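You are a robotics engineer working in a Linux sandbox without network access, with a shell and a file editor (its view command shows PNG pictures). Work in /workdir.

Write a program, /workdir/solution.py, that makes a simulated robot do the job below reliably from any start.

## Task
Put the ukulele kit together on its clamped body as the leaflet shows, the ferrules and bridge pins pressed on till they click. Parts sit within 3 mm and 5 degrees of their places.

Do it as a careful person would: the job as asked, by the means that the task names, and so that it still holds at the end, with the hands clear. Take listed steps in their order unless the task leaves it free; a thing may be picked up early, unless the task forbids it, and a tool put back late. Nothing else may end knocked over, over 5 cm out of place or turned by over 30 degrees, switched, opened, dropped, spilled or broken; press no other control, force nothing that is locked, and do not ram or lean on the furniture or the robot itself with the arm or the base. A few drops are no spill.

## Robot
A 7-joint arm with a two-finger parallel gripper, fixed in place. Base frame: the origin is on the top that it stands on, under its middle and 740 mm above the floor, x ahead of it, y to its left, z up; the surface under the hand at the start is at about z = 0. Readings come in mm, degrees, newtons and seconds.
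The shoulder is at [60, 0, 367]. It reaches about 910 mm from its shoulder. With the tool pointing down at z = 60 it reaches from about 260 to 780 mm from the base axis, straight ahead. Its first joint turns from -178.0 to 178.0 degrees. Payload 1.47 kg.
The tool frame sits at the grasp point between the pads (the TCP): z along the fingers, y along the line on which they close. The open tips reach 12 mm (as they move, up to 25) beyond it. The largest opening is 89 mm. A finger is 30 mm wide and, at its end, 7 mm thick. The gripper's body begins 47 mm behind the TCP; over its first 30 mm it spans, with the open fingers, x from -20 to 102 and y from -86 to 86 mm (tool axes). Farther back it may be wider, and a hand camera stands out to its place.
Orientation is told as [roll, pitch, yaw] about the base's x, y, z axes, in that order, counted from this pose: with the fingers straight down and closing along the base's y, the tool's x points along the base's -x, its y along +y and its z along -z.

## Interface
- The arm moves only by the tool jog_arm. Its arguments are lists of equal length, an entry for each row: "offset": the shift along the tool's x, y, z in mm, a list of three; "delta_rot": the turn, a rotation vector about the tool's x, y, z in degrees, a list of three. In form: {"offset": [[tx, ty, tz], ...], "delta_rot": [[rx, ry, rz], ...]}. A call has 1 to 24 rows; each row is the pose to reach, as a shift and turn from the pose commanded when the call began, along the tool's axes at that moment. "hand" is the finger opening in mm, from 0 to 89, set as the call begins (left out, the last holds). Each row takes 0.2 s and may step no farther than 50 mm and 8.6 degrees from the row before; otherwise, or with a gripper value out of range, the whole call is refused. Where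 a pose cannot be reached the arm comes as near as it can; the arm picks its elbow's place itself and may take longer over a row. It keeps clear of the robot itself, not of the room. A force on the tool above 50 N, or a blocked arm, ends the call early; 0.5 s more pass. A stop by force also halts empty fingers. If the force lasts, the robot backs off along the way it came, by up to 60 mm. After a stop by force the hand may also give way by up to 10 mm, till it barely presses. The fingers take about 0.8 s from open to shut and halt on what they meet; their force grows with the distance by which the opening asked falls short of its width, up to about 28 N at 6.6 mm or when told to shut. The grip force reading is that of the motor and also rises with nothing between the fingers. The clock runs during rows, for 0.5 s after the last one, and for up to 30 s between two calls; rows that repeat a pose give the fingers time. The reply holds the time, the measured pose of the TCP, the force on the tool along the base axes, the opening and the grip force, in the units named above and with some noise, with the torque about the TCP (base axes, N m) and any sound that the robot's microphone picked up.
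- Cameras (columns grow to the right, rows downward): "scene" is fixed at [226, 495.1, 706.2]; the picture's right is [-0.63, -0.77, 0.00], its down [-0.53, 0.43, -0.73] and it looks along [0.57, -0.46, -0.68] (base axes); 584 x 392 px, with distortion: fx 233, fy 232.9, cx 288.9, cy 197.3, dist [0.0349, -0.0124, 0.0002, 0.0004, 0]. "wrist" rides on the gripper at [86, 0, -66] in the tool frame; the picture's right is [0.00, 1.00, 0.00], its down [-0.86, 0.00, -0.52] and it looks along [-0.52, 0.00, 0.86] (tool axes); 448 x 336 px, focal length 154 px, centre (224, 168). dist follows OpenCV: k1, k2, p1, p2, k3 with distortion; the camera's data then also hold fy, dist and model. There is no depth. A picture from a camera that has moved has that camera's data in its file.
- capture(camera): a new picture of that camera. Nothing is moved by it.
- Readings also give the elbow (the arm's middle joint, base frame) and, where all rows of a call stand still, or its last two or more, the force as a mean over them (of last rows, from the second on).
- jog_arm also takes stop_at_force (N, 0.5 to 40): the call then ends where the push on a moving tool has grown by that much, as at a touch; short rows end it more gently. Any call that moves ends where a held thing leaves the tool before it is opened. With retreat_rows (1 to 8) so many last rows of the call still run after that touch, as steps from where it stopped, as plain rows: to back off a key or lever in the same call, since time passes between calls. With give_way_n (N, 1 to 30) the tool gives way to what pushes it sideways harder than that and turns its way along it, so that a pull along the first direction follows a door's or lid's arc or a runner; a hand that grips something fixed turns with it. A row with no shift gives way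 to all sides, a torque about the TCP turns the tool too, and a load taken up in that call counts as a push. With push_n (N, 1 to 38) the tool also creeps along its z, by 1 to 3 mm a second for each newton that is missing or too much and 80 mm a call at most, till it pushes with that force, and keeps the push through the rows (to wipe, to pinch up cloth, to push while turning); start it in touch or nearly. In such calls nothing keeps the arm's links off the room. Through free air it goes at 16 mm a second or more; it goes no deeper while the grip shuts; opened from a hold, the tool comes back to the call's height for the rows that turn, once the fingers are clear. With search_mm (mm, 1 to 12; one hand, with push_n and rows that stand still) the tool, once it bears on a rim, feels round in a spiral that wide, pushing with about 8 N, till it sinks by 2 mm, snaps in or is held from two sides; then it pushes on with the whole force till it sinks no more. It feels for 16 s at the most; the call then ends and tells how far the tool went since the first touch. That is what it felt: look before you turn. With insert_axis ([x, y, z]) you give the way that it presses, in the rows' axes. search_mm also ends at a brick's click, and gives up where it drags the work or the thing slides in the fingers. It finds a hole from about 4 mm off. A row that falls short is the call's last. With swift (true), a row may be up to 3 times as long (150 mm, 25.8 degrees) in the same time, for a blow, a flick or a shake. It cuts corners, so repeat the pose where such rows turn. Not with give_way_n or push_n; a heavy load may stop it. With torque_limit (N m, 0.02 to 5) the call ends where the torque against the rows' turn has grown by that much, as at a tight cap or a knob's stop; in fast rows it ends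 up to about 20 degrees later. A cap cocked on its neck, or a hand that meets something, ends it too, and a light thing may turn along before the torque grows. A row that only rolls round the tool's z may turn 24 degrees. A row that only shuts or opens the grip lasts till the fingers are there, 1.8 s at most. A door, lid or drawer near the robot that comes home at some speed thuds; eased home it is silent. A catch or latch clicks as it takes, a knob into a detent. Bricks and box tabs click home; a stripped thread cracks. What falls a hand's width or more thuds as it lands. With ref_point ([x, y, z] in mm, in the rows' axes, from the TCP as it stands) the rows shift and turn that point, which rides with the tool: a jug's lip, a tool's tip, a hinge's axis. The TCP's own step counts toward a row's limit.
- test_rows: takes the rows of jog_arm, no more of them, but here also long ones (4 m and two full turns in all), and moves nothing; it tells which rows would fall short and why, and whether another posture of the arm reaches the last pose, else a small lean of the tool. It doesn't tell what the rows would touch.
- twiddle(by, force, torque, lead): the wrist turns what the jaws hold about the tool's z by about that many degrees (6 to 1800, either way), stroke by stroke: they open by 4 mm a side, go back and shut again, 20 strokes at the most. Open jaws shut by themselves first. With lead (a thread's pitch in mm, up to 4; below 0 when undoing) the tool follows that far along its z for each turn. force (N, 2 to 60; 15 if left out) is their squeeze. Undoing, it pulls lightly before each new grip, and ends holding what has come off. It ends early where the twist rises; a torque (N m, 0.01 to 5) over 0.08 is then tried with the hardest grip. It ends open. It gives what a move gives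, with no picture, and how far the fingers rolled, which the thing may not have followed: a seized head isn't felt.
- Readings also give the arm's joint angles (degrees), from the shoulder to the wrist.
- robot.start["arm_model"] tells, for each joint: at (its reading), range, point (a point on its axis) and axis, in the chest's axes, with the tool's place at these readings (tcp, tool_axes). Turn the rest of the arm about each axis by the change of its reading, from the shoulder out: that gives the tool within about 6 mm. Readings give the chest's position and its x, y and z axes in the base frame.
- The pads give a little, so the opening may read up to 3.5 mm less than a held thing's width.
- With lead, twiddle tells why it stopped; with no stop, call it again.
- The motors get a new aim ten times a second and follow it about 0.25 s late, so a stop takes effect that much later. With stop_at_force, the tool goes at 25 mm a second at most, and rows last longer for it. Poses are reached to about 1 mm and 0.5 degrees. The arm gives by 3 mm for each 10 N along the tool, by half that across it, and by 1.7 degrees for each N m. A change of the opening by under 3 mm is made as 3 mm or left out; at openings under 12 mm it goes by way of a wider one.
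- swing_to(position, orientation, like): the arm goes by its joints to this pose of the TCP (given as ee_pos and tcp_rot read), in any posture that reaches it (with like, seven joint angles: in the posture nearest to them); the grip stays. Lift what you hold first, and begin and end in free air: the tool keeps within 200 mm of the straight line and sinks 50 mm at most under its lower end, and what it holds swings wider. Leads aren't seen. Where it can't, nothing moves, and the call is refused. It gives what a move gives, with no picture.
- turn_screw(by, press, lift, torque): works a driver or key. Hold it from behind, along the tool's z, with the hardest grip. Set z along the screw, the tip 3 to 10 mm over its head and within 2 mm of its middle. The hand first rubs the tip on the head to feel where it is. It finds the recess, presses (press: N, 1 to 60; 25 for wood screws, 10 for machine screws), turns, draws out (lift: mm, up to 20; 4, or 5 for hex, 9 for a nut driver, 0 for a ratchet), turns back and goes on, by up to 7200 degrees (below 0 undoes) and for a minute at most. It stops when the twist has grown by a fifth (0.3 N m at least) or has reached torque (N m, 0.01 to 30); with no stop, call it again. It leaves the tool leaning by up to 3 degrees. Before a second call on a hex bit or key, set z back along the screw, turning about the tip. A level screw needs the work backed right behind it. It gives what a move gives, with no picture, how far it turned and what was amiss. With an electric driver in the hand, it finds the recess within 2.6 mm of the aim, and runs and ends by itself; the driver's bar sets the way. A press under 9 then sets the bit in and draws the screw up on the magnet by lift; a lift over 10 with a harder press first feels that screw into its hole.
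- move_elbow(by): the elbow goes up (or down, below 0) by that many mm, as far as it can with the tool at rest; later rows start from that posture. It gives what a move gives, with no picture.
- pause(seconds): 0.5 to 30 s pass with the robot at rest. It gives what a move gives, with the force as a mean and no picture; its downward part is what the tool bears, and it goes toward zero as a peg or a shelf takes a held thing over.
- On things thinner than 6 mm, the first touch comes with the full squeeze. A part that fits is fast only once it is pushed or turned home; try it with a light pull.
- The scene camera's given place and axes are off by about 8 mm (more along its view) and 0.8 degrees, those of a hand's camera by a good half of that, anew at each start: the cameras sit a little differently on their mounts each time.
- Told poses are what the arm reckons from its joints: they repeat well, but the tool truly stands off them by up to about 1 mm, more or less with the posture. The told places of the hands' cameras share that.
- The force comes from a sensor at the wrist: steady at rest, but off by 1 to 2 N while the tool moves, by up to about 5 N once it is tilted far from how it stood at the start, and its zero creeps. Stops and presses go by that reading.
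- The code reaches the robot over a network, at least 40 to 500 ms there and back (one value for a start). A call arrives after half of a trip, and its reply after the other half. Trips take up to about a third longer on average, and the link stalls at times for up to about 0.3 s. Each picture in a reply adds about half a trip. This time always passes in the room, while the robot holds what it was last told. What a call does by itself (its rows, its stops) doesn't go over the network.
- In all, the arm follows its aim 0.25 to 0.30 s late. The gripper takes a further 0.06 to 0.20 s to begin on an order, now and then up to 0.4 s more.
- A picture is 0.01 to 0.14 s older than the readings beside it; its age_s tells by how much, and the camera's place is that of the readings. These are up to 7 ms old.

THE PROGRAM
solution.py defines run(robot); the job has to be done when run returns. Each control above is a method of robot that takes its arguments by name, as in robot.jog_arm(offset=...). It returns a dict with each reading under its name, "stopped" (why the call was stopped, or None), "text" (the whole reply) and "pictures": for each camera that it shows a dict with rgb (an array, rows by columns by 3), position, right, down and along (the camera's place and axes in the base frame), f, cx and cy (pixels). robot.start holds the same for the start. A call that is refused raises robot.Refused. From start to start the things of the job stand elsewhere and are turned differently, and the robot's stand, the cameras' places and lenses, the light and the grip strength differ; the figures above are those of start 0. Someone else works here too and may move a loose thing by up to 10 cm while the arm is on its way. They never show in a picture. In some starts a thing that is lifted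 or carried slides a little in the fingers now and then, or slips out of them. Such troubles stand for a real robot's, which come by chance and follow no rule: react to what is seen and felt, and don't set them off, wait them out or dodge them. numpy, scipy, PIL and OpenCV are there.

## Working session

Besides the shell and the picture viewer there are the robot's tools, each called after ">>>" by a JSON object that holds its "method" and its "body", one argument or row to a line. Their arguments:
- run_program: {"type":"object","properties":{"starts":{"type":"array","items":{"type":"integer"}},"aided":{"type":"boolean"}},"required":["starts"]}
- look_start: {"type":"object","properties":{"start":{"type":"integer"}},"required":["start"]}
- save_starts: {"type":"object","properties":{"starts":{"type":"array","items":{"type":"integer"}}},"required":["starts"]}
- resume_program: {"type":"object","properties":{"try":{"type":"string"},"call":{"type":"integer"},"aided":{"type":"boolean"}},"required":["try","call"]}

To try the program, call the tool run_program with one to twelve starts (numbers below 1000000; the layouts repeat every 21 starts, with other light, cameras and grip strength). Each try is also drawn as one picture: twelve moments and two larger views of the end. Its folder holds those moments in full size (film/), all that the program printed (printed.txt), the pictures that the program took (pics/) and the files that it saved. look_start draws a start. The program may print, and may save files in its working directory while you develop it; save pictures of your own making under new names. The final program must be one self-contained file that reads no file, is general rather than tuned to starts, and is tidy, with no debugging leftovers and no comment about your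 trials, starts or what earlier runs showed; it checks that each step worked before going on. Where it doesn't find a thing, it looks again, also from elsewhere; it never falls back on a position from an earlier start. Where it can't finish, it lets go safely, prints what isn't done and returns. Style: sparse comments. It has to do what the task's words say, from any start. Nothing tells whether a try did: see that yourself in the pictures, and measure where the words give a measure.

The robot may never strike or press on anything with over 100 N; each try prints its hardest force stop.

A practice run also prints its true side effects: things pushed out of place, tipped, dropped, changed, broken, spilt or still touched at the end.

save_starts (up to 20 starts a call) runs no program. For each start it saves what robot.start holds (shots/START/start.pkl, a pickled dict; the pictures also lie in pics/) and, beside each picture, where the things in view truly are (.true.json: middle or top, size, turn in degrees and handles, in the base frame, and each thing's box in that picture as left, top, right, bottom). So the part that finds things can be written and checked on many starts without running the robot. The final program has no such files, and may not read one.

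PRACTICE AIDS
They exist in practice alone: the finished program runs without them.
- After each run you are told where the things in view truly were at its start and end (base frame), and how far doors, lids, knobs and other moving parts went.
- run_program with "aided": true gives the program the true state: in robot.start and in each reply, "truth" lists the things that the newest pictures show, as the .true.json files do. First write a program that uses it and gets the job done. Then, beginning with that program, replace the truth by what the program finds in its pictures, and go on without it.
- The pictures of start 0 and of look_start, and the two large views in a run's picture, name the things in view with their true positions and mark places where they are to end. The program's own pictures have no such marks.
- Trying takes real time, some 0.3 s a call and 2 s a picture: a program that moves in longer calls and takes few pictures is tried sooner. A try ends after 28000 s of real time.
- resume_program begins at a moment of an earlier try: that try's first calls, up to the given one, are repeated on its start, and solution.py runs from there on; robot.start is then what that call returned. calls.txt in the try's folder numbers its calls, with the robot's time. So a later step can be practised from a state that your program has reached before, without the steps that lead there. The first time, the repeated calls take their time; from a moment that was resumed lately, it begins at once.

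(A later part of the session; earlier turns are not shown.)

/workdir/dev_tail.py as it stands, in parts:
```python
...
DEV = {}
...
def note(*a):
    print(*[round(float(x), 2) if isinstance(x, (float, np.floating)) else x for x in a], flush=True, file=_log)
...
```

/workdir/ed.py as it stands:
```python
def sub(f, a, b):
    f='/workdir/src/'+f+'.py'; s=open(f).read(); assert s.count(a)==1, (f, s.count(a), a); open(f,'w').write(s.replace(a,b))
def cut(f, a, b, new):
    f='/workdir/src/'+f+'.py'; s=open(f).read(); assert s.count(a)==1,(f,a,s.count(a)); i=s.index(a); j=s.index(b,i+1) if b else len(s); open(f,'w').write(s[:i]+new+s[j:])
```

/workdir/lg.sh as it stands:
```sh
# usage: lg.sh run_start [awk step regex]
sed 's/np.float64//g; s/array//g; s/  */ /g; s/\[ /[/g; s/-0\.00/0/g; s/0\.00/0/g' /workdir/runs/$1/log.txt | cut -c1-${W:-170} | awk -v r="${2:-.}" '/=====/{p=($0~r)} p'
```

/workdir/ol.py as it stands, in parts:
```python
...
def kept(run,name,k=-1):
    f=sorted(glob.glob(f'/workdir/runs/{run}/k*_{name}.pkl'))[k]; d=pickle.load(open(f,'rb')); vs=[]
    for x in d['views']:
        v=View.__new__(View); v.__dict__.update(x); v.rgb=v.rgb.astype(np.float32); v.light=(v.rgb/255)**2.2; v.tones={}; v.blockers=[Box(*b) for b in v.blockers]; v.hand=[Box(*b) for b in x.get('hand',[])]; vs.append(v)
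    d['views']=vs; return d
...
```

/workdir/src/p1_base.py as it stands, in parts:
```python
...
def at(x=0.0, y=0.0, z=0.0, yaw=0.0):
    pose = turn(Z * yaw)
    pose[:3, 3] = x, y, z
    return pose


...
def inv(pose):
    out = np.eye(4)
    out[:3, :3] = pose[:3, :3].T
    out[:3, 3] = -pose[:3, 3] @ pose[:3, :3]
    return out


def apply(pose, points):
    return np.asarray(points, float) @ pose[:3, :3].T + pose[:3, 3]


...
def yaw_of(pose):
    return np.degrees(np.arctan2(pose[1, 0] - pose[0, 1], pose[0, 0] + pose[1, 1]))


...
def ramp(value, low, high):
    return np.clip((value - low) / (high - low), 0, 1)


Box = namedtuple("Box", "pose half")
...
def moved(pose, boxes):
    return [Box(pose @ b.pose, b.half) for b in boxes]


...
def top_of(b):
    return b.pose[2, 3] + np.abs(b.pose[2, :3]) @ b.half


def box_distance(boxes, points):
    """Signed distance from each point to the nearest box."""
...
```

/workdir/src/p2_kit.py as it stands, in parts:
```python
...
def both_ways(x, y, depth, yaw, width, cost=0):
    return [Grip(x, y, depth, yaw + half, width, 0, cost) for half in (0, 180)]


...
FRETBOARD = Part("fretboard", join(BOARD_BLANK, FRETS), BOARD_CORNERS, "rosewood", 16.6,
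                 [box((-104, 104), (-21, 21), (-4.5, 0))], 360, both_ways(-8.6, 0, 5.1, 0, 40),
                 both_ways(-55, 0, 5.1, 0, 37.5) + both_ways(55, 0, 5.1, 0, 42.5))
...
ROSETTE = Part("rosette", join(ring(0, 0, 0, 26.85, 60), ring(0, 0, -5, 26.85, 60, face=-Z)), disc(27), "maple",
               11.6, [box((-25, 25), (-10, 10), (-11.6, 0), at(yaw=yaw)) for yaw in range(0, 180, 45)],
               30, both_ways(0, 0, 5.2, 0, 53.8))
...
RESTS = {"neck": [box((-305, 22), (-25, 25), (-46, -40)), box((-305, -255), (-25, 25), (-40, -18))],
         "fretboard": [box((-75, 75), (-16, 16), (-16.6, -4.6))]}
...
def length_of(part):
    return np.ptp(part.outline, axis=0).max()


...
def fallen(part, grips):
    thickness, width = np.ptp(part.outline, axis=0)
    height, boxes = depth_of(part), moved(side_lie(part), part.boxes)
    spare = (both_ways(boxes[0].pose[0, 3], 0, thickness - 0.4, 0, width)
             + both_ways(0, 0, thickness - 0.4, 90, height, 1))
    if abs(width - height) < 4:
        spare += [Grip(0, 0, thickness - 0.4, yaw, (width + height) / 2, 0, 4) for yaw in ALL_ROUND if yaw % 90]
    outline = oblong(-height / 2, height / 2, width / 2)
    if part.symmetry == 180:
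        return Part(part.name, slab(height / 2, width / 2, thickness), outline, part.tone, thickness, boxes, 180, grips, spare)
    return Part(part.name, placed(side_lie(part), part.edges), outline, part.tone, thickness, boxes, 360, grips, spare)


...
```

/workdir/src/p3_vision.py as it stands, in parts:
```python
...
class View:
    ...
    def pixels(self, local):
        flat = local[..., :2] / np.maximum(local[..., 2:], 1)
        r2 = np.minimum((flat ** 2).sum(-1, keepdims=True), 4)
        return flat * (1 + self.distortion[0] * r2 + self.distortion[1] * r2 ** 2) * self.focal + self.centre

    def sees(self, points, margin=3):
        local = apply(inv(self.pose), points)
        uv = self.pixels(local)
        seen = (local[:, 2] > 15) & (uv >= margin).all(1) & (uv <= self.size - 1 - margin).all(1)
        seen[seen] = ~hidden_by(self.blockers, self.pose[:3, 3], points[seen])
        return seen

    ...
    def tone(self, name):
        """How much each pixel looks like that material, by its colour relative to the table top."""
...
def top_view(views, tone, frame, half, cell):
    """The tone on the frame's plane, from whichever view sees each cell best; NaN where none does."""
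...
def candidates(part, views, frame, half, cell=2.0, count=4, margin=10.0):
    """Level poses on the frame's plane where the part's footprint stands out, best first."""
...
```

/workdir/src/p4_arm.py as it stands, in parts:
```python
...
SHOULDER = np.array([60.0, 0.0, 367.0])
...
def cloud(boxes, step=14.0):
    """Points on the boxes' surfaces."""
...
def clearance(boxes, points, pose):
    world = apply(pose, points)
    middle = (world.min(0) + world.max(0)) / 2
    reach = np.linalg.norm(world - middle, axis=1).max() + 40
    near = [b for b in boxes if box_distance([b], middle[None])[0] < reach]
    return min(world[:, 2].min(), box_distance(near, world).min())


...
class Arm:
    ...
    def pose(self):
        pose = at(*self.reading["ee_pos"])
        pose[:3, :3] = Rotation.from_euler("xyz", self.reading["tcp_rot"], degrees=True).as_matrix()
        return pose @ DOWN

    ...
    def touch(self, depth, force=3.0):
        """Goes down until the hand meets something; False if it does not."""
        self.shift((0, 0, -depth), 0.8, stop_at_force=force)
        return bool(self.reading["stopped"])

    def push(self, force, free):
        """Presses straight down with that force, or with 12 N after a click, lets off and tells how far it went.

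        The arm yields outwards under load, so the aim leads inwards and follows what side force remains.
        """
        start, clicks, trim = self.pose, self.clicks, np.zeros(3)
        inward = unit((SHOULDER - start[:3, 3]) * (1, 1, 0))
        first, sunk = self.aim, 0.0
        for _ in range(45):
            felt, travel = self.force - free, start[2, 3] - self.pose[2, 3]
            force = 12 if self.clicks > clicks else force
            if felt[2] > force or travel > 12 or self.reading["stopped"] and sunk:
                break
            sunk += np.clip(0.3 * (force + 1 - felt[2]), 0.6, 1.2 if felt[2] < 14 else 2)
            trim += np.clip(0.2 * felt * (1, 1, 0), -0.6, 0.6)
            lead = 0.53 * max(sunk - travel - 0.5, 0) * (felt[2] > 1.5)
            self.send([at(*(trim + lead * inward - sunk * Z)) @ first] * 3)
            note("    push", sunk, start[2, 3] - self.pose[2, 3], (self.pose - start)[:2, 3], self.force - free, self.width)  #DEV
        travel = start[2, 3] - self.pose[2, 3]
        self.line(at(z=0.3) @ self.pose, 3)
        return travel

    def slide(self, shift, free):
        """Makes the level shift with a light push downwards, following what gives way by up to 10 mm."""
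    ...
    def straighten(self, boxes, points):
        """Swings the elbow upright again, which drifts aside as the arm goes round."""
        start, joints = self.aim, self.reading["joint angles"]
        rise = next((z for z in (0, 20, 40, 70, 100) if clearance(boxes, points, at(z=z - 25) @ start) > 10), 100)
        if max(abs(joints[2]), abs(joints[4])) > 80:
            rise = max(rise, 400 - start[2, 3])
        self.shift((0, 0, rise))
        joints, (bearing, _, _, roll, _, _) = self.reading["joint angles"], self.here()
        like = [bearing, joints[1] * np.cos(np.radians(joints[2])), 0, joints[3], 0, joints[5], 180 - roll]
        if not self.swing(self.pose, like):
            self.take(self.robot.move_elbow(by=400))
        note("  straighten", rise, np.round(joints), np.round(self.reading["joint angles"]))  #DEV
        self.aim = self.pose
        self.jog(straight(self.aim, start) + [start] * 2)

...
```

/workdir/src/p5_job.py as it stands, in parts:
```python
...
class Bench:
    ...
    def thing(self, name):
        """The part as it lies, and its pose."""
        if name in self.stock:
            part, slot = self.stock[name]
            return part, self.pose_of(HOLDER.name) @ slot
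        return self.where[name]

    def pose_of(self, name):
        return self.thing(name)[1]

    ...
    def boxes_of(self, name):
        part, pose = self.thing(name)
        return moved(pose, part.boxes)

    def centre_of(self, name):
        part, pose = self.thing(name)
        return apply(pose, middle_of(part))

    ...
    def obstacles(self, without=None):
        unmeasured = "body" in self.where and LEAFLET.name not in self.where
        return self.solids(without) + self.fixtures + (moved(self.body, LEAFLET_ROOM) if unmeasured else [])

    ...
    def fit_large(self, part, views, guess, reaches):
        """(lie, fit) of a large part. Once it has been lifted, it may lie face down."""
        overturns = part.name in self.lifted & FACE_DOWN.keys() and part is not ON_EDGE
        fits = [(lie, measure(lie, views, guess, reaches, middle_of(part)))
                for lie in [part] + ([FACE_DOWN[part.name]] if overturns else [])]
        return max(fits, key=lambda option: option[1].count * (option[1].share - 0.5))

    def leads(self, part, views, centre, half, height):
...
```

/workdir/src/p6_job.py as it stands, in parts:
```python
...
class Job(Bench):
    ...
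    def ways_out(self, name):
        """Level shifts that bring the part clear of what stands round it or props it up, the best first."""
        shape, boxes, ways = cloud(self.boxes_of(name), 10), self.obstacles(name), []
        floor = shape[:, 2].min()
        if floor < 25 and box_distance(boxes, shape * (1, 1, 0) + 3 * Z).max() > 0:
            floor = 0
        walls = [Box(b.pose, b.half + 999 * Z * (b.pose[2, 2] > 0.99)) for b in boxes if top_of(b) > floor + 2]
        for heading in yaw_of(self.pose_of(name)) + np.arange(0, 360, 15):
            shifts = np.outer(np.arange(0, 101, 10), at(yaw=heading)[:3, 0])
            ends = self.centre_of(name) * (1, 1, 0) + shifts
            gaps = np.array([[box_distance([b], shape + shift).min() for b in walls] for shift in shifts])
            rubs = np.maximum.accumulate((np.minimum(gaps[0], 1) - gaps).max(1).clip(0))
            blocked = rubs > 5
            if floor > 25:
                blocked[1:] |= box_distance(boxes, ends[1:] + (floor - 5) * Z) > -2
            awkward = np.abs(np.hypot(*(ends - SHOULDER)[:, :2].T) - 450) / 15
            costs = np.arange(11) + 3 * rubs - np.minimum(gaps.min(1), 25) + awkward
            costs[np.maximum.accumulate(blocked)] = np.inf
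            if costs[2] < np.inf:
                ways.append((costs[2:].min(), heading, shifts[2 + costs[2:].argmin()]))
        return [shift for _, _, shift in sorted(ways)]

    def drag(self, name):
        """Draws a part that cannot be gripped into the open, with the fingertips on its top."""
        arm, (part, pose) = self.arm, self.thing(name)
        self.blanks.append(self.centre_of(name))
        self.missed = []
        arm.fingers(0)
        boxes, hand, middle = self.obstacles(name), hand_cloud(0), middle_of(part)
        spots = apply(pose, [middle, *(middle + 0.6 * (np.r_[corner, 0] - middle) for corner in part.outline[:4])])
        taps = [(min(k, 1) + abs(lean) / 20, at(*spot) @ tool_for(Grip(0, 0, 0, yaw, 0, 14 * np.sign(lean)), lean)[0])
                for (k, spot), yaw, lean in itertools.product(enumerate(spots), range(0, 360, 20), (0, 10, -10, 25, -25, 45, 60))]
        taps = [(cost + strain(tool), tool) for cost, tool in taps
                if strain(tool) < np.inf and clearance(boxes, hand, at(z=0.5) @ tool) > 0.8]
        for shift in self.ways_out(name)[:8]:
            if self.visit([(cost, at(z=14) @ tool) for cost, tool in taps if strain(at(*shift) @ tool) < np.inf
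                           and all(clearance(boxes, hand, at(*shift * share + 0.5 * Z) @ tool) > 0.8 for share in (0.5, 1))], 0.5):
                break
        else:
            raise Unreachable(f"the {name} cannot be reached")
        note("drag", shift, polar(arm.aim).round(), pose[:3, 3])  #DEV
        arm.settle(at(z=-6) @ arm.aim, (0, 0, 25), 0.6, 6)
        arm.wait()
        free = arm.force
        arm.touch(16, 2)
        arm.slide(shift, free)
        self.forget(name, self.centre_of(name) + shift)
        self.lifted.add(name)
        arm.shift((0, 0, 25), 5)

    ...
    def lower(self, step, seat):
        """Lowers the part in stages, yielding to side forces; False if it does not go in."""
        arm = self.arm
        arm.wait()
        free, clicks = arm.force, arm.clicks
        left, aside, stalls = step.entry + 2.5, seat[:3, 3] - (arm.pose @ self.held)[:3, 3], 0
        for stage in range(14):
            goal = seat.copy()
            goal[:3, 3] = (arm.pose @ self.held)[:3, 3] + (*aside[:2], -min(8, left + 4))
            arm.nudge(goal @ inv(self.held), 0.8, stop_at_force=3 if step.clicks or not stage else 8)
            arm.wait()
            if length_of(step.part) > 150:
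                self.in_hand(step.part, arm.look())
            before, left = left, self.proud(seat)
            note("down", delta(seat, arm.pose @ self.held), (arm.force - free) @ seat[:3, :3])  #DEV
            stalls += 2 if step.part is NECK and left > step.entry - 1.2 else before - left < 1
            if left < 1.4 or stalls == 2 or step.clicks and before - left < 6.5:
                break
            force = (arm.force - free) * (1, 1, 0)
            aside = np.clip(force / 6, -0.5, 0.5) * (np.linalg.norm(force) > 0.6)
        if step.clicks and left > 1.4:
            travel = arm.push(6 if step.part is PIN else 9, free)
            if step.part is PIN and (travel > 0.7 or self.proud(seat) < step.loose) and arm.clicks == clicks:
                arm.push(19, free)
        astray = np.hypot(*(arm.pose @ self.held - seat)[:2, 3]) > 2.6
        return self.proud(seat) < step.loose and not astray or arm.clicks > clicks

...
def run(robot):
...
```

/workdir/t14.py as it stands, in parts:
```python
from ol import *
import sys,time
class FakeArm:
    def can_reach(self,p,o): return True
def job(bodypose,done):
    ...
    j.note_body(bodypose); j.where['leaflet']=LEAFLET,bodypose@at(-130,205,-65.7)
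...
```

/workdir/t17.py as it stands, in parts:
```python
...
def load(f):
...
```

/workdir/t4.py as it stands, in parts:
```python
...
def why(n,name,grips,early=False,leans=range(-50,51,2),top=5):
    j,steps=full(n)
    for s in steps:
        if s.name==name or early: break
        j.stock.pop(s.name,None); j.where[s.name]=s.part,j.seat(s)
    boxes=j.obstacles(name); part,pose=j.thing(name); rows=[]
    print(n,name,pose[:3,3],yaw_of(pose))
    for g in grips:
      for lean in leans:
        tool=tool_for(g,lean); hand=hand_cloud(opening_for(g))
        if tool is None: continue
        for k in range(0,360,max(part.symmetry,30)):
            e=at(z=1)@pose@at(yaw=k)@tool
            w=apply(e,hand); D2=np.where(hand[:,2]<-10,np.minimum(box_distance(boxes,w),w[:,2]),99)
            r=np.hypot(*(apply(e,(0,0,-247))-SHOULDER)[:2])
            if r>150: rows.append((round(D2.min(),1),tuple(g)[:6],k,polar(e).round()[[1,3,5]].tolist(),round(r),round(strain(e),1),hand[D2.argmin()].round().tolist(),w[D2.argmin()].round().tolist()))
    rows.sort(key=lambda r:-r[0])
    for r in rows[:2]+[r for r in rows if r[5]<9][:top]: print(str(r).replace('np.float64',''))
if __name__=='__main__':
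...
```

```bash
cd /workdir; cat > t2.py <<'E'
from t17 import *
d=kept('040_start17','largerosette',0); c=d['centre']; print(c)
ims=[]
for v in d['views']:
    ims.append(cv2.resize(v.rgb[:,:,::-1].astype(np.uint8),None,fx=1.4,fy=1.4))
fr=at(*c[:2],78.6,-135)
t=top_view(d['views'],'carving',fr,(154,154),2); t2=top_view(d['views'],'maple',fr,(154,154),2)
a=np.hstack([cv2.cvtColor(cv2.resize((np.nan_to_num(x,nan=.3)*255).astype(np.uint8),(627,627)),cv2.COLOR_GRAY2BGR) for x in (t,t2)])
cv2.imwrite('v/a.png',np.vstack([np.hstack(ims),a]))
for s,p in candidates(ROSETTE._replace(tone='carving'),d['views'],fr,(154,154),count=10): print(round(s,2),p[:3,3].round())
E
python3 t2.py; ls runs/040_start17 | grep rosette | head -5
```

```text
[ 280.98 -146.14    0.  ]
0.61 [ 237. -165.   79.]
0.35 [ 427. -187.   79.]
0.35 [330. -17.  79.]
0.32 [ 268. -218.   79.]
0.29 [ 292. -149.   79.]
0.26 [ 215. -272.   79.]
0.24 [ 297. -119.   79.]
0.22 [152. -99.  79.]
0.2 [329. -95.  79.]
0.19 [ 427. -215.   79.]
k079_rosette_src.pkl
k080_largerosette.pkl
k081_facerosette.pkl
k082_facerosette.pkl
k083_facerosette.pkl
```

View /workdir/v/a.png

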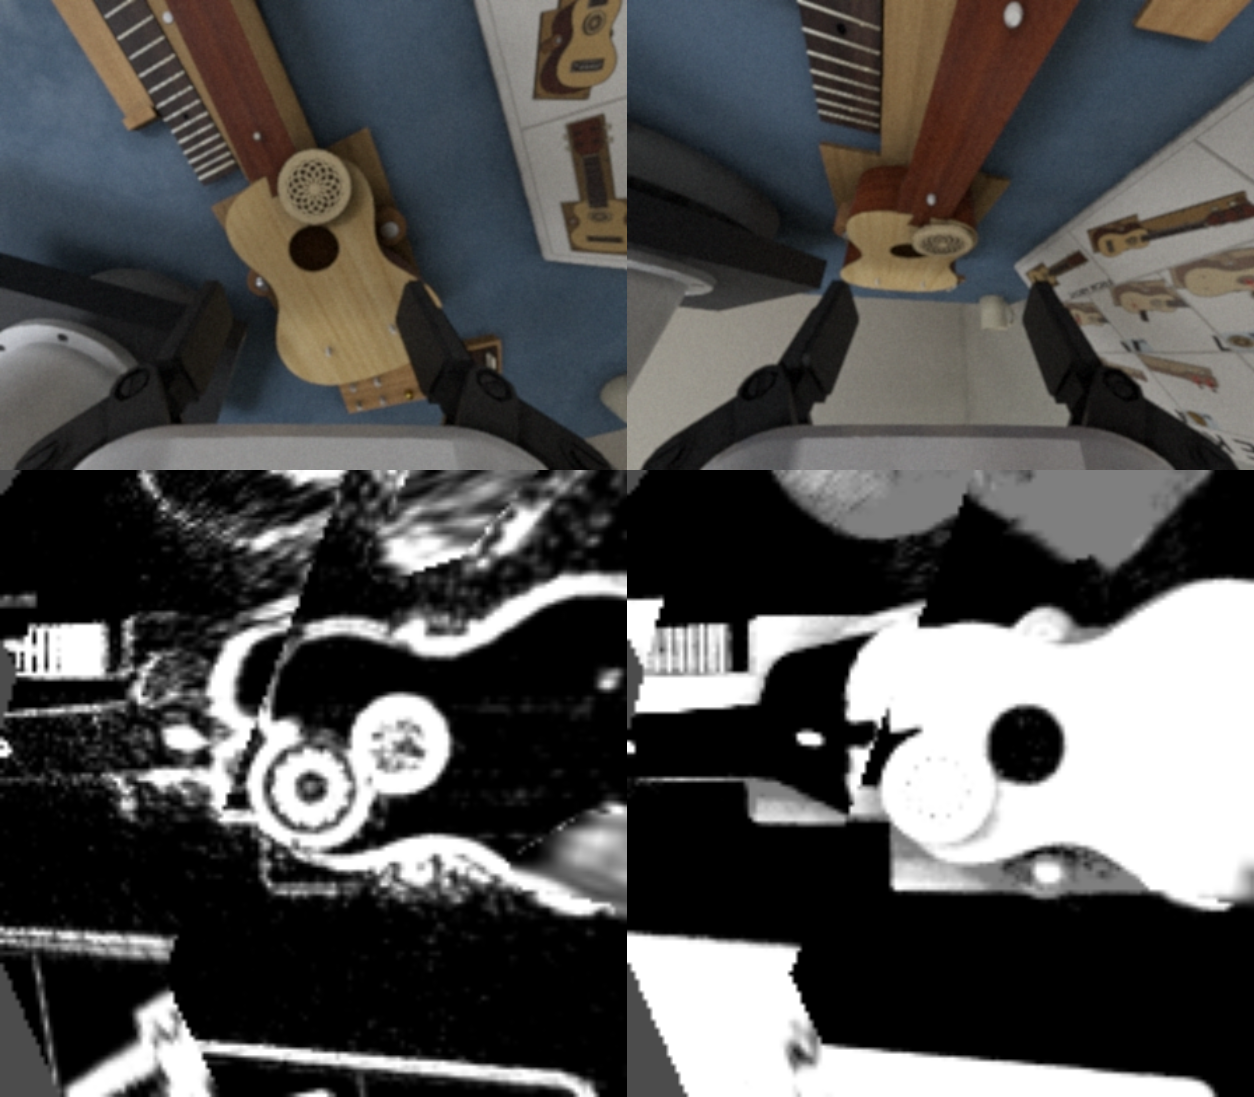

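```bash
cd /workdir; cat > t2.py <<'E'
from t17 import *
def petals(r,a): return np.cos(2*np.pi*(r-10.7)/7.5)*np.exp(12j*a)*((r>=8)&(r<=19.5))
def carvings(views,frame,half,cell=1.5):
    x,y=np.meshgrid(*[np.arange(-14,15)*cell]*2); k=petals(np.hypot(x,y),np.arctan2(y,x)); k/=np.abs(k).sum()
    out=[]
    for v in views:
        v.tones['grey']=np.log(v.rgb.mean(2)+4)
        g=top_view([v],'grey',frame,half,cell); g=np.nan_to_num(g,nan=np.nanmedian(g) if np.isfinite(g).any() else 0)
        out.append(np.hypot(*(cv2.filter2D(g,-1,p.astype(np.float32)) for p in (k.real,k.imag))))
    score=np.max(out,0); f=[]
    for _ in range(3):
        r,c=np.unravel_index(score.argmax(),score.shape); f.append((float(score[r,c]),apply(frame,(c*cell-half[0],r*cell-half[1],0))))
        cv2.circle(score,(int(c),int(r)),20,0.0,-1)
    return f
import re
for f in sorted(glob.glob('runs/0[34]*/k*_largerosette.pkl')):
    n=int(f.split('/k')[1][:3]); run=f.split('/')[1]
    if len([g for g in glob.glob(f'runs/{run}/k*_largerosette.pkl') if g<f])>1: continue
    d=load(f); c=d['centre']
    nxt=[g for g in sorted(glob.glob(f'runs/{run}/k*_rosette_src.pkl')) if g>f]
    t=pickle.load(open(nxt[0],'rb'))['source'][:3,3].round() if nxt else None
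    s=run[1:].replace('_start',':')+' '+str(t)
    for h in (11.6,78.6):
        r=carvings(d['views'],at(*c[:2],h),(154,154)); s+=f' | {r[0][0]:.3f} {r[0][1][:2].round()} {r[1][0]:.3f}'
    print(s)
E
python3 t2.py
```

```text
30:3 [128. 484.  18.] | 0.117 [127. 485.] 0.067 | 0.073 [116. 479.] 0.072
31:21 [585. 153.  22.] | 0.057 [519.  81.] 0.056 | 0.064 [446. 308.] 0.056
31:21 [590. 163.  23.] | 0.070 [545.  89.] 0.060 | 0.066 [516.  62.] 0.065
31:23 [280. 143.  72.] | 0.123 [282. 270.] 0.091 | 0.248 [294. 205.] 0.083
31:23 [280. 143.  72.] | 0.092 [267. 358.] 0.083 | 0.248 [294. 205.] 0.083
31:26 [ 348. -279.   74.] | 0.096 [ 456. -306.] 0.079 | 0.099 [ 504. -261.] 0.069
31:26 [ 348. -279.   74.] | 0.079 [ 501. -265.] 0.068 | 0.099 [ 504. -261.] 0.083
31:34 [ 355. -171.   15.] | 0.161 [ 355. -169.] 0.079 | 0.107 [ 278. -317.] 0.096
31:34 [ 355. -171.   15.] | 0.161 [ 355. -169.] 0.076 | 0.107 [ 278. -317.] 0.096
31:37 [ 346. -282.   74.] | 0.073 [ 328. -338.] 0.065 | 0.104 [ 414. -280.] 0.082
31:37 [ 346. -282.   74.] | 0.090 [ 310. -344.] 0.084 | 0.104 [ 414. -280.] 0.082
38:11 [ 337. -163.   74.] | 0.058 [ 359. -222.] 0.057 | 0.058 [ 503. -324.] 0.057
38:11 [ 337. -163.   74.] | 0.060 [ 351. -408.] 0.058 | 0.062 [ 350. -408.] 0.061
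38:12 [298. -99.  70.] | 0.195 [357. -51.] 0.086 | 0.362 [317. -87.] 0.095
38:12 [298. -99.  70.] | 0.106 [419.  48.] 0.103 | 0.362 [317. -87.] 0.105
40:1 [485.  -1.  17.] | 0.231 [487.  -1.] 0.095 | 0.100 [485.  10.] 0.093
40:1 [643. 188.  19.] | 0.331 [643. 187.] 0.078 | 0.089 [640. 193.] 0.089
40:10 [448.  44.  71.] | 0.105 [534. 108.] 0.075 | 0.200 [530. 119.] 0.074
40:10 [448.  44.  71.] | 0.070 [555.  87.] 0.065 | 0.102 [366. -31.] 0.080
40:11 [ 524. -291.   19.] | 0.073 [ 673. -279.] 0.058 | 0.068 [ 672. -243.] 0.064
40:11 [438. -13.  12.] | 0.052 [438.  16.] 0.052 | 0.068 [ 341. -138.] 0.061
40:12 [502.   2.  23.] | 0.231 [504.  -1.] 0.125 | 0.107 [491.   5.] 0.106
40:12 [643. 189.  11.] | 0.381 [642. 189.] 0.114 | 0.116 [527. 293.] 0.091
40:15 [563. 237.  17.] | 0.100 [563. 237.] 0.067 | 0.075 [500. 168.] 0.074
40:15 [563. 237.  17.] | 0.061 [563. 237.] 0.061 | 0.065 [535.  81.] 0.060
40:16 [ 352. -279.   78.] | 0.092 [ 336. -281.] 0.086 | 0.103 [ 352. -281.] 0.085
40:16 [ 352. -279.   78.] | 0.070 [ 531. -256.] 0.066 | 0.085 [ 408. -289.] 0.079
40:17 None | 0.103 [292.   7.] 0.099 | 0.117 [ 283. -147.] 0.094
40:17 None | 0.065 [277.   7.] 0.063 | 0.093 [346.   7.] 0.076
40:18 [599. 185.  12.] | 0.108 [445. 260.] 0.098 | 0.106 [471. 242.] 0.092
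40:18 [596. 284.  18.] | 0.315 [596. 284.] 0.095 | 0.092 [484. 275.] 0.080
40:19 [351. 195.  11.] | 0.104 [213. 146.] 0.101 | 0.105 [244. 139.] 0.103
40:19 [ 410. -367.   18.] | 0.158 [ 410. -367.] 0.070 | 0.081 [ 273. -294.] 0.069
40:4 [371. 422.  18.] | 0.078 [260. 336.] 0.067 | 0.078 [284. 385.] 0.078
40:4 [431. 296.  18.] | 0.158 [432. 296.] 0.075 | 0.107 [294. 225.] 0.103
40:6 [218. 550.  11.] | 0.201 [219. 550.] 0.084 | 0.083 [213. 466.] 0.071
40:8 [340. 513.  16.] | 0.106 [342. 513.] 0.080 | 0.080 [196. 555.] 0.071
```

```bash
cd /workdir; W=200 sh lg.sh 040_start8 '= (bridge pin 1|nut)' | grep -v 'slide\|straighten\|push' | head -70; cat dev_tail.py
```

```text
===== nut 987.8
choose 0.41 (0, 0, 5.2, 90, 5.9, 0, 0, None) 0 [-15.00 408.00 43.00 281.00 0 0] [61.00 454.00 96.00 119.00 0 0] 
source 1.0 0.76 372 [-0.01 0.36 0.18 0 0 -0.09] [395.89 -103.96 13.15]
item 1.0 213 1.0 [-0.14 -0.12 -0.01 -0.01 0 -0.01]
at [-0.34 0.05 -0.09 0 0 -0.05] [-0.50 -0.20 -0.30]
closed 6.0 26.9 [-0.60 -0.10 -0.40]
DEV drop carry [416.90 255.40 135.90]
 !! 1014.1 ['heard: thud'] 12.1 [416.9, 255.6, 135.8]
TROUBLE it slipped out of the fingers
sightings [417.24 255.71 0] [[401.0, 252.0, 4.0], [429.0, 262.0, 4.0], [311.0, 366.0, 13.0], [257.0, 194.0, 70.0], [297.0, 194.0, 74.0]]
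make out [416.68 255.66 4.00] 0.8 (True, False, ([416.68, 255.66, 10.20]), -66) [('bone nut', [417.0, 256.0, 5.0], -66.0, 0)]
choose 0.12 (0, 0, 5.2, 90, 5.9, 0, 0, None) 0 [36.00 439.00 30 168.00 0 0] [61.00 454.00 96.00 119.00 0 0] 
source 0.98 0.73 220 [-0.50 -0.06 0.01 0 0 0.19] [416.43 256.10 10.21]
at [0.29 0.02 -0.62 -0.10 0.10 0.26] [-0.70 -0.10 -0.10]
closed 6.0 27.4 [-0.70 -0.10 -0.30]
in hand 1.0 18 [-0.54 -0.07 0 -0.02 0.02 -0.02]
in hand 1.0 18 [-0.03 -0.01 0 -0.02 0.11 0.01]
socket 0.82 413 [0.10 0.20 0.20] [-0.12 -0.44 0.31 0 0.07 0]
gauge -0.27 [-0.60 -0.40 0.50]
settled [0 0] [-0.12 0.04 -0.10 -0.07 0.21 0.12]
down [-0.42 -0.46 0.10 -0.07 0.21 0.12] [-0.30 -0.10 1.40]
press 6 0.0 -0.17
in place nut 1.0 109 [-0.90 -0.66 0.03 0 0 0.15] 0
===== bridge pin 1 1445.7
choose 0.36 (0, 0, 7, 90, 8.3, -8, 0, None) 255 [-16.00 283.00 42.00 177.00 0 0] [8.00 235.00 102.00 172.00 0 0] 
source 1.0 0.67 199 [-0.09 -0.46 0.01 0 0 0.05] [395.76 -104.41 13.16]
item 0.88 56 0.81 [-0.48 0.06 -0.01 0 0.01 0]
at [-0.25 -0.29 0.35 -0.10 -0.10 0.01] [-0.90 -1.70 -0.30]
closed 8.0 28.3 [-0.80 -1.50 -0.20]
DEV drop carry [327.10 -44.90 141.50]
 !! 1473.2 ['heard: thud'] 13.9 [327.4, -45.0, 141.4]
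TROUBLE it slipped out of the fingers
sightings [335.31 -47.12 0] [[485.0, -95.0, 20.0], [477.0, 125.0, 4.0], [203.0, -19.0, 13.0], [487.0, -103.0, 20.0], [315.0, 37.0, 79.0]]
 !! short ((3.863721578787693), (0.9449104186130902)) [-29.6, 32.0, 31.9, 134.3, -13.6, 21.1, -87.9] [-1.00 -2.30 -0.40]
make out [198.60 -18.02 12.93] 0.31 (False, False, ([194.22, -19.07, 17.08]), -167) []
make out [314.29 41.16 78.78] 0.27 (True, False, ([314.29, 41.16, 93.28]), 0) []
sightings [335.31 -47.12 0] [[485.0, -135.0, 20.0], [345.0, 127.0, 44.0], [201.0, -17.0, 13.0], [347.0, 119.0, 44.0], [353.0, 151.0, 13.0]]
make out [352.80 128.04 44.23] 0.44 (False, False, ([352.93, 123.54, 48.38]), -88) []
make out [351.80 130.87 44.23] 0.36 (False, False, ([356.22, 130.04, 48.38]), -11) []
TROUBLE the bridge pin 1 was not found
sightings [335.31 -47.12 0] [[349.0, 129.0, 44.0], [355.0, 111.0, 44.0], [485.0, -85.0, 20.0], [485.0, -129.0, 20.0], [315.0, 39.0, 79.0]]
make out [350.95 130.02 44.23] 0.51 (False, False, ([352.70, 125.87, 48.38]), -67) []
make out [348.98 131.13 44.23] 0.43 (False, False, ([353.16, 129.46, 48.38]), -22) []
make out [314.59 42.61 78.78] 0.29 (False, False, ([318.90, 41.31, 82.94]), -17) []
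sightings [335.31 -47.12 0] [[487.0, -93.0, 20.0], [483.0, -135.0, 20.0], [351.0, 127.0, 44.0], [353.0, 153.0, 13.0], [351.0, 119.0, 44.0]]
make out [349.49 130.32 44.23] 0.36 (False, False, ([346.76, 126.74, 48.37]), -127) []
choose 2.47 (0, 0, (7.9), 90, (18.5), 11, 2.4641, None) 0 [23.00 330 66.00 180 0 0] True 
source 0.58 0.48 60 [0.13 1.00 0 0 0 10.45] [353.67 126.14 48.39]
at [0.29 -0.19 0.15 0.20 0.20 0.13] [-0.90 -2.10 -0.80]
floor -0.24 [-0.80 -2.10 -0.40]
closed 0.0 22.1 [-0.90 -2.00 -0.70]
TROUBLE the fingers did not get hold of the bridge pin 1
sightings [353.67 126.14 0] [[350.0, 132.0, 44.0], [300.0, 202.0, 74.0], [264.0, 220.0, 74.0], [296.0, 290.0, 74.0], [300.0, 230.0, 74.0]]
make out [349.02 129.74 44.23] 0.47 (False, False, ([353.49, 129.21, 48.38]), -7) []
make out [281.67 244.14 74.46] 0 None []
make out [265.17 243.91 74.46] 0.37 (False, False, ([269.67, 243.89, 78.61]), 0) []
make out [273.98 290.71 74.46] 0.36 (False, False, ([269.59, 291.68, 78.61]), 168) []
make out [268.68 265.73 74.46] 0.31 (True, False, ([268.68, 265.73, 88.96]), 4) []
make out [295.39 290.43 74.46] 0.38 (False, True, ([295.39, 290.43, 88.95]), 10) []
make out [280.64 250.55 74.46] 0.33 (False, True, ([280.64, 250.55, 88.96]), 8) []
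make out [296.91 256.85 74.46] 0.34 (False, False, ([297.45, 261.32, 78.62]), 83) []
make out [296.27 244.06 74.46] 0.34 (False, False, ([291.81, 243.53, 78.62]), -173) []
sightings [353.67 126.14 0] [[348.0, 130.0, 44.0], [266.0, 194.0, 74.0], [248.0, 44.0, 79.0], [208.0, 128.0, 44.0], [294.0, 306.0, 74.0]]
make out [267.97 193.09 74.46] 0.3 (True, False, ([267.97, 193.09, 88.95]), -4) []
make out [271.91 203.39 74.46] 0.3 (False, False, ([267.46, 202.76, 78.60]), -172) []
make out [245.95 42.07 78.78] 0.34 (True, False, ([245.95, 42.07, 93.28]), 3) []
make out [207.64 129.62 44.23] 0.43 (False, False, ([204.76, 126.17, 48.38]), -130) []
make out [278.88 308.90 74.46] 0.26 (False, False, ([283.30, 308.06, 78.61]), -11) []
make out [269.13 308.91 74.46] 0.34 (False, False, ([273.57, 308.17, 78.61]), -10) []
sightings [335.31 -47.12 0] [[485.0, -133.0, 20.0], [203.0, -19.0, 13.0], [485.0, -91.0, 20.0], [357.0, -19.0, 13.0], [247.0, 37.0, 79.0]]


import pickle, time
np.set_printoptions(suppress=True, precision=2, linewidth=220, floatmode="fixed")
_kept = [0]
DEV = {}
_log = open('log.txt', 'w')
def note(*a):
    print(*[round(float(x), 2) if isinstance(x, (float, np.floating)) else x for x in a], flush=True, file=_log)
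def delta(a, b):
    d = inv(a) @ b
    return np.r_[d[:3, 3], rotvec_of(d)]
def keep(name, views, **more):
    out = []
    for v in views:
        d = {k: x for k, x in v.__dict__.items() if k not in ("light", "rgb", "blockers", "hand", "tones")}
        d["rgb"] = v.rgb.astype(np.uint8); d["blockers"] = [tuple(b) for b in v.blockers]; d["hand"] = [tuple(b) for b in v.hand]
        out.append(d)
    _kept[0] += 1
    pickle.dump(dict(views=out, **more), open(f"k{_kept[0]:03d}_{name.replace(' ', '')}.pkl", "wb"))
def truth_in_hand(arm, held):
    t = _last.get("truth") or []
    if isinstance(t, dict): t = t.get("things", t)
    p = (arm.pose @ held)[:3, 3]
    near = [x for x in t if np.linalg.norm(np.array(x.get("centre", (0, 0, 0))) - p) < 25]
    return [(x["name"], apply(inv(arm.pose), x["centre"]), x.get("tilt"), x.get("foot_top_z")) for x in near], held[:3, 3]
_last = {}
_listen = Arm.listen
def _l(self, reading):
    if reading.get("pictures"): _last.update(reading)
    return _listen(self, reading)
Arm.listen = _l
DROPS = {}
_rng = np.random.default_rng(int(time.time() * 1000) % 100000)
_pick = Job.pick
def _p(self, name, choice):
    part = self.thing(name)[0]
    _pick(self, name, choice)
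    force_drop(self, name, part, DROPS.pop(name, None))
def force_drop(self, name, part, mode):
    arm = self.arm
    if mode == "tumble":
        grid = apply(self.body, [(x, y, -60) for x in range(-450, 401, 20) for y in range(-150, 100, 20)])
        rad = np.hypot(*(grid - SHOULDER)[:, :2].T)
        k = np.argmax(np.where(abs(rad - 450) < 130, box_distance(self.obstacles(), grid), -1))
        tilt = turn(X * 30) if part is NUT else turn(Y * 32)
        self.visit([(0, at(*grid[k][:2], 95, yaw) @ tilt @ DOWN) for yaw in range(0, 360, 20)], 5)
    elif mode == "carry":
        goal = at(z=40) @ self.seat([s for s in leaflet() if s.name == name][0]) @ inv(self.held)
        rows = arcs(arm.route(goal, self.obstacles(), self.points()))
        k = int(_rng.uniform(0, 0.9) * len(rows))
        arm.jog(rows[:k + 1])
    if mode:
        note("DEV drop", mode, arm.pose[:3, 3])
        arm.grasp = None; arm.fingers(min(89, arm.width + 6)); arm.grasp = 200; arm.wait()
Job.pick = _p
def truth_near(p):
    t = _last.get("truth") or []
    return [(x["name"], x["centre"], x.get("yaw"), x.get("tilt")) for x in t if np.linalg.norm(np.array(x.get("centre", (0, 0, 0))) - p) < 32 and x["name"][:4] in ("bras", "brid", "bone")]
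def truth_neck(seat):
    t = _last.get("truth") or []
    return [(x["centre"], x.get("yaw")) for x in t if x["name"] == "ukulele neck"]
_fit = Job.fit_part
def _f(self, step):
    if not DEV.get("go on"): return _fit(self, step)
    if step.base not in self.where or step.base in DEV.setdefault("failed", []):
        DEV["failed"].append(step.name); return
    try: _fit(self, step)
    except Trouble as t:
        print("FAILED", step.name, t); note("FAILED", step.name, t); DEV["failed"].append(step.name)
Job.fit_part = _f
```

```bash
cd /workdir; cat > t2.py <<'E'
from t17 import *
rows=[]
for k in (0,1):
    d=kept('040_start8','widebridgepin1',k); ims=[]
    for v in d['views']:
        uv=v.pixels(apply(inv(v.pose),np.array([[321,-49,4.]])))[0]; print(uv, v.sees(np.array([[321,-49,4.]])), v.pose[:3,3].round())
        x,y=int(np.clip(uv[0]-50,0,348)),int(np.clip(uv[1]-50,0,236))
        im=cv2.resize(v.rgb[y:y+100,x:x+100,::-1].astype(np.uint8),None,fx=3,fy=3,interpolation=cv2.INTER_CUBIC)
        cv2.circle(im,(int((uv[0]-x)*3),int((uv[1]-y)*3)),30,(0,255,0),1)
        t=cv2.cvtColor(cv2.resize((v.tone('bone')[y:y+100,x:x+100]*255).astype(np.uint8),None,fx=3,fy=3),cv2.COLOR_GRAY2BGR)
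        ims+=[im,t]
    rows.append(np.hstack(ims))
cv2.imwrite('v/a.png',np.vstack(rows))
E
python3 t2.py; grep calibrated runs/040_start8/log.txt
```

```text
[231.98 132.99] [ True] [347. -63. 219.]
[232.76 132.  ] [False] [ 362. -206.  150.]
[230.84 132.  ] [ True] [349. -71. 299.]
[230.62 128.52] [False] [ 298. -265.  203.]
calibrated 1.0 [ 0.62  4.37  4.02 -0.13  0.13 -0.04] [279.54 148.54  65.63] -90.05
```

View /workdir/v/a.png

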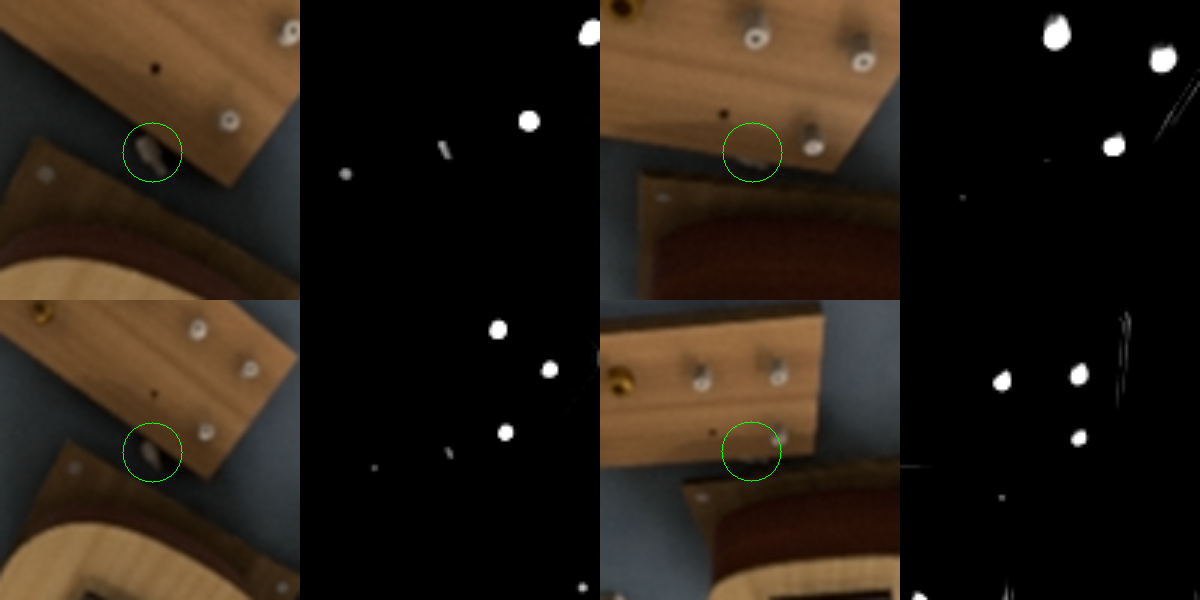

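```bash
cd /workdir; rm -rf src_old7; cp -r src src_old7; cat > e1.py <<'E'
from ed import *
sub('p2_kit','''    spare = (both_ways(boxes[0].pose[0, 3], 0, thickness - 0.4, 0, width)
             + both_ways(0, 0, thickness - 0.4, 90, height, 1))
''','''    spare = both_ways(boxes[0].pose[0, 3], 0, thickness - 0.4, 0, width)
    if thickness > 4:
        spare += both_ways(0, 0, thickness - 0.4, 90, height, 1)
''')
sub('p6_job','''            if left < 1.4 or stalls == 2 or step.clicks''','''            if left < 1.4 or stalls == 2 or (arm.force - free)[2] > 16 or step.clicks''')
sub('p4_arm','''        rise = next((z for z in (0, 20, 40, 70, 100) if clearance(boxes, points, at(z=z - 25) @ start) > 10), 100)
''','''        dip = 25 + 30 * ramp(abs(joints[2]), 45, 65)
        rise = next((z for z in (0, 20, 40, 70, 100) if clearance(boxes, points, at(z=z - dip) @ start) > 10), 130)
''')
sub('p5_job','''        return max(fits, key=lambda option: option[1].count * (option[1].share - 0.5))
''','''        return max(fits, key=lambda option: option[1].count * (option[1].share - 0.5 - self.afloat(*option) / 8))

    def afloat(self, lie, fit):
        """By how much more than the fit's doubt the part would hover above what is under it."""
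        return max(clearance(self.obstacles(lie.name), cloud(lie.boxes), fit.pose) - 2, 0)
''')
cut('p6_job','''        for heading in yaw_of(self.pose_of(name)) + np.arange(0, 360, 15):''','''            ends = self''','''        distances = np.arange(0, max(101, 1.3 * length_of(self.thing(name)[0])), 10)
        for heading in np.r_[yaw_of(self.body) + np.arange(0, 360, 15), yaw_of(self.pose_of(name)) + np.arange(0, 360, 90)]:
            shifts = np.outer(distances, at(yaw=heading)[:3, 0])
''')
sub('p6_job','costs = np.arange(11) + 3 * rubs','costs = 10 * distances / distances[-1] + 3 * rubs')
sub('p6_job','''at(*shift * share + 0.5 * Z) @ tool) > 0.8 for share in (0.5, 1))], 0.5):''','''at(*part_way + 0.5 * Z) @ tool) > 0.8 for part_way in way)], 0.5):''')
sub('p6_job','''        for shift in self.ways_out(name)[:8]:
''','''        for shift in self.ways_out(name)[:8]:
            way = np.linspace(shift, 0, int(np.linalg.norm(shift) / 20) + 1, endpoint=False)
''')
sub('p6_job','''        arm.touch(16, 2)
        arm.slide(shift, free)
''','''        expected = arm.pose[2, 3] - 8
        if arm.touch(16, 2) and abs(arm.pose[2, 3] - expected) < 2.5:
            self.blanks.pop()
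        note("touched", arm.pose[2, 3] - expected)  #DEV
        arm.slide(shift, free)
''')
sub('p4_arm','''        for _ in range(45):
            felt = self.force - free
            if left < 1''','''        for _ in range(30 + int(left / 3)):
            felt = self.force - free
            if left < 1''')
E
python3 e1.py; cat ed.py; grep -n "def ways_out" -A24 src/p6_job.py; cat > t2.py <<'E'
from t14 import *
for body,rest,fb in ((at(279.55,47.92,65.78,-89.86),at(173.8,248.8,16.7,-95),at(212.8,233,4.6,-93)),(at(231.86,-164.37,65.85,-134.92),at(333.4,76.5,17,-137),at(321.76,15.29,4.6,-135))):
    j=job(body,5); j.fixtures=j.fixtures+moved(rest,RESTS['fretboard']); j.where['fretboard']=FRETBOARD,fb
    t=time.time(); print(np.array(j.ways_out('fretboard')[:6]).round().tolist(),time.time()-t)
E
python3 t2.py
```

```text
def sub(f, a, b):
    f='/workdir/src/'+f+'.py'; s=open(f).read(); assert s.count(a)==1, (f, s.count(a), a); open(f,'w').write(s.replace(a,b))
def cut(f, a, b, new):
    f='/workdir/src/'+f+'.py'; s=open(f).read(); assert s.count(a)==1,(f,a,s.count(a)); i=s.index(a); j=s.index(b,i+1) if b else len(s); open(f,'w').write(s[:i]+new+s[j:])
191:    def ways_out(self, name):
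192-        """Level shifts that bring the part clear of what stands round it or props it up, the best first."""
193-        shape, boxes, ways = cloud(self.boxes_of(name), 10), self.obstacles(name), []
194-        floor = shape[:, 2].min()
195-        if floor < 25 and box_distance(boxes, shape * (1, 1, 0) + 3 * Z).max() > 0:
196-            floor = 0
197-        walls = [Box(b.pose, b.half + 999 * Z * (b.pose[2, 2] > 0.99)) for b in boxes if top_of(b) > floor + 2]
198-        distances = np.arange(0, max(101, 1.3 * length_of(self.thing(name)[0])), 10)
199-        for heading in np.r_[yaw_of(self.body) + np.arange(0, 360, 15), yaw_of(self.pose_of(name)) + np.arange(0, 360, 90)]:
200-            shifts = np.outer(distances, at(yaw=heading)[:3, 0])
201-            ends = self.centre_of(name) * (1, 1, 0) + shifts
202-            gaps = np.array([[box_distance([b], shape + shift).min() for b in walls] for shift in shifts])
203-            rubs = np.maximum.accumulate((np.minimum(gaps[0], 1) - gaps).max(1).clip(0))
204-            blocked = rubs > 5
205-            if floor > 25:
206-                blocked[1:] |= box_distance(boxes, ends[1:] + (floor - 5) * Z) > -2
207-            awkward = np.abs(np.hypot(*(ends - SHOULDER)[:, :2].T) - 450) / 15
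208-            costs = 10 * distances / distances[-1] + 3 * rubs - np.minimum(gaps.min(1), 25) + awkward
209-            costs[np.maximum.accumulate(blocked)] = np.inf
210-            if costs[2] < np.inf:
211-                ways.append((costs[2:].min(), heading, shifts[2 + costs[2:].argmin()]))
212-        return [shift for _, _, shift in sorted(ways)]
213-
214-    def drag(self, name):
215-        """Draws a part that cannot be gripped into the open, with the fingertips on its top."""
[[-0.0, 20.0, 0.0], [1.0, 20.0, 0.0]] 1.3921608924865723
[[17.0, 10.0, 0.0], [14.0, 14.0, 0.0], [14.0, 14.0, 0.0], [-10.0, -17.0, 0.0], [-14.0, -14.0, 0.0], [-14.0, -14.0, 0.0]] 1.3824443817138672
```

```bash
cd /workdir; cat > e1.py <<'E'
from ed import *
cut('p6_job','''        shape, boxes, ways = cloud(self.boxes_of(name), 10)''','''    def drag(self''','''        (part, pose), boxes, ways = self.thing(name), self.obstacles(name), []
        shape = apply(pose, sorted(cloud(part.boxes, 10), key=lambda point: point[0]))
        floor = shape[:, 2].min()
        if floor < 25 and box_distance(boxes, shape * (1, 1, 0) + 3 * Z).max() > 0:
            floor = 0
        walls = [Box(b.pose, b.half + 999 * Z * (b.pose[2, 2] > 0.99)) for b in boxes if top_of(b) > floor + 2]
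        distances = np.arange(0, max(101, 1.2 * length_of(part)), 10)
        for heading in np.r_[yaw_of(self.body) + np.arange(0, 360, 15), yaw_of(pose) + np.arange(0, 360, 90)]:
            shifts = np.outer(distances, at(yaw=heading)[:3, 0])
            ends = self.centre_of(name) * (1, 1, 0) + shifts
            gaps = np.array([[box_distance([b], shape + shift) for b in walls] for shift in shifts])
            rubs = np.maximum.accumulate((np.minimum(gaps[0].min(1), 1) - gaps.min(2)).max(1).clip(0))
            blocked = rubs > 5
            if floor > 25:
                blocked[1:] |= box_distance(boxes, ends[1:] + (floor - 5) * Z) > -2
            # Of a long part, it is enough that one stretch comes free.
            room = np.max([stretch.min((1, 2)) for stretch in np.array_split(gaps, 1 + length_of(part) // 100, 2)], 0)
            awkward = np.abs(np.hypot(*(ends - SHOULDER)[:, :2].T) - 450) / 15
            costs = 10 * distances / distances[-1] + 3 * rubs - np.minimum(room, 25) + awkward
            costs[np.maximum.accumulate(blocked)] = np.inf
            if costs[2] < np.inf:
                ways.append((costs[2:].min(), shifts[2 + costs[2:].argmin()]))
        return [shift for _, shift in sorted(ways, key=lambda way: way[0])]

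''')
E
python3 e1.py; python3 t2.py; grep -n "def apply" -A4 src/p1_base.py;  grep -n "def box_distance" -A12 src/p1_base.py; grep -h "^spot neck\|^choose.*-105" runs/040_start1[79]/log.txt | sed 's/np.float64//g'
```

```text
[[-0.0, 20.0, 0.0], [1.0, 20.0, 0.0]] 1.1180295944213867
[[14.0, 14.0, 0.0], [21.0, 21.0, 0.0], [17.0, 10.0, 0.0], [-14.0, -14.0, 0.0], [-14.0, -14.0, 0.0], [-10.0, -17.0, 0.0]] 1.1307380199432373
66:def apply(pose, points):
67-    return np.asarray(points, float) @ pose[:3, :3].T + pose[:3, 3]
68-
69-
70-def rotvec_of(pose):
137:def box_distance(boxes, points):
138-    """Signed distance from each point to the nearest box."""
139-    nearest = np.full(len(points), np.inf)
140-    for b in boxes:
141-        out = np.abs((points - b.pose[:3, 3]) @ b.pose[:3, :3]) - b.half
142-        nearest = np.minimum(nearest, np.linalg.norm(np.maximum(out, 0), axis=1) + np.minimum(out.max(1), 0))
143-    return nearest
144-
145-
146-def hidden_by(boxes, eye, points):
147-    hidden = np.zeros(len(points), bool)
148-    for b in boxes:
149-        start = apply(inv(b.pose), eye)
spot neck ((1.66), array([475.39, -85.59,  46.22]), -128, 0)
spot neck ((1.69), array([475.39, -86.23,  46.80]), -128, 0)
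choose 0.0 (-105, 0, 12, 0, 38.7, 0, 0, None) 0 [ -0.00 480.00  59.00  52.00   0.00  -0.00] [ -7.00 300.00  78.00  52.00   0.00  -0.00] 
spot neck ((1.68), array([387.72, 252.01,  44.88]), -93, 0)
spot neck ((1.73), array([387.60, 250.64,  45.48]), -93, 0)
choose 0.36 (-105, 0, 12, 0, 38.7, 0, 0, None) 0 [ 47.00 487.00  58.00  40.00  -0.00  -0.00] [ 46.00 314.00  78.00  44.00  -0.00  -0.00] 
```

```bash
cd /workdir; cat >> t2.py <<'E'
    name='fretboard'; (part,pose),boxes=j.thing(name),j.obstacles(name)
    shape = apply(pose, sorted(cloud(part.boxes, 10), key=lambda point: point[0]))
    walls = [Box(b.pose, b.half + 999 * Z * (b.pose[2, 2] > 0.99)) for b in boxes if top_of(b) > 2]
    shifts=np.outer(np.arange(0,251,20),at(yaw=yaw_of(body)+180)[:3,0])
    gaps = np.array([[box_distance([b], shape + shift).min() for b in walls] for shift in shifts])
    for k in np.nonzero(gaps.min(0)<3)[0]: print(apply(inv(body),walls[k].pose[:3,3]).round(),walls[k].half.round(),gaps[:,k].round())
E
python3 t2.py
```

```text
[[-0.0, 20.0, 0.0], [1.0, 20.0, 0.0]] 1.1615991592407227
[-332.  -40.  -22.] [   8.   11. 1003.] [35. 15. -5. -8. -4. -1. -5. -6. -4. -1. -2. -2. -1.]
[-290.  -40.  -22.] [   8.   11. 1003.] [-7. -6. -2. -3. -7. -6. -2. -3. -2. -2. -1.  2. 22.]
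[-223.    0.  -61.] [ 152.   40. 1004.] [-0. -0. -0. -0. -0.  1.  2.  3.  4.  5.  6.  8.  8.]
[-201. -105.  -60.] [  75.   16. 1005.] [ 0. -1. -2. -3. -4. -5. -6. -7. -8. -9.  7. 27. 47.]
[[14.0, 14.0, 0.0], [21.0, 21.0, 0.0], [17.0, 10.0, 0.0], [-14.0, -14.0, 0.0], [-14.0, -14.0, 0.0], [-10.0, -17.0, 0.0]] 1.1619422435760498
[-332.  -40.  -22.] [   8.   11. 1003.] [29.  9. -6. -2. -3. -7. -6. -2. -3. -7. -6. -2. -3.]
[-290.  -40.  -22.] [   8.   11. 1003.] [-3. -2. -6. -7. -3. -2. -6. -7. -3. -2. -6.  9. 29.]
[-222.    0.  -61.] [ 152.   40. 1004.] [2. 2. 2. 2. 2. 2. 2. 2. 2. 2. 2. 2. 2.]
[-242.  -98.  -59.] [  75.   16. 1005.] [-4. -4. -4. -4. -4. -4. -4. -4. -5. -4. -4. -5. 10.]
```

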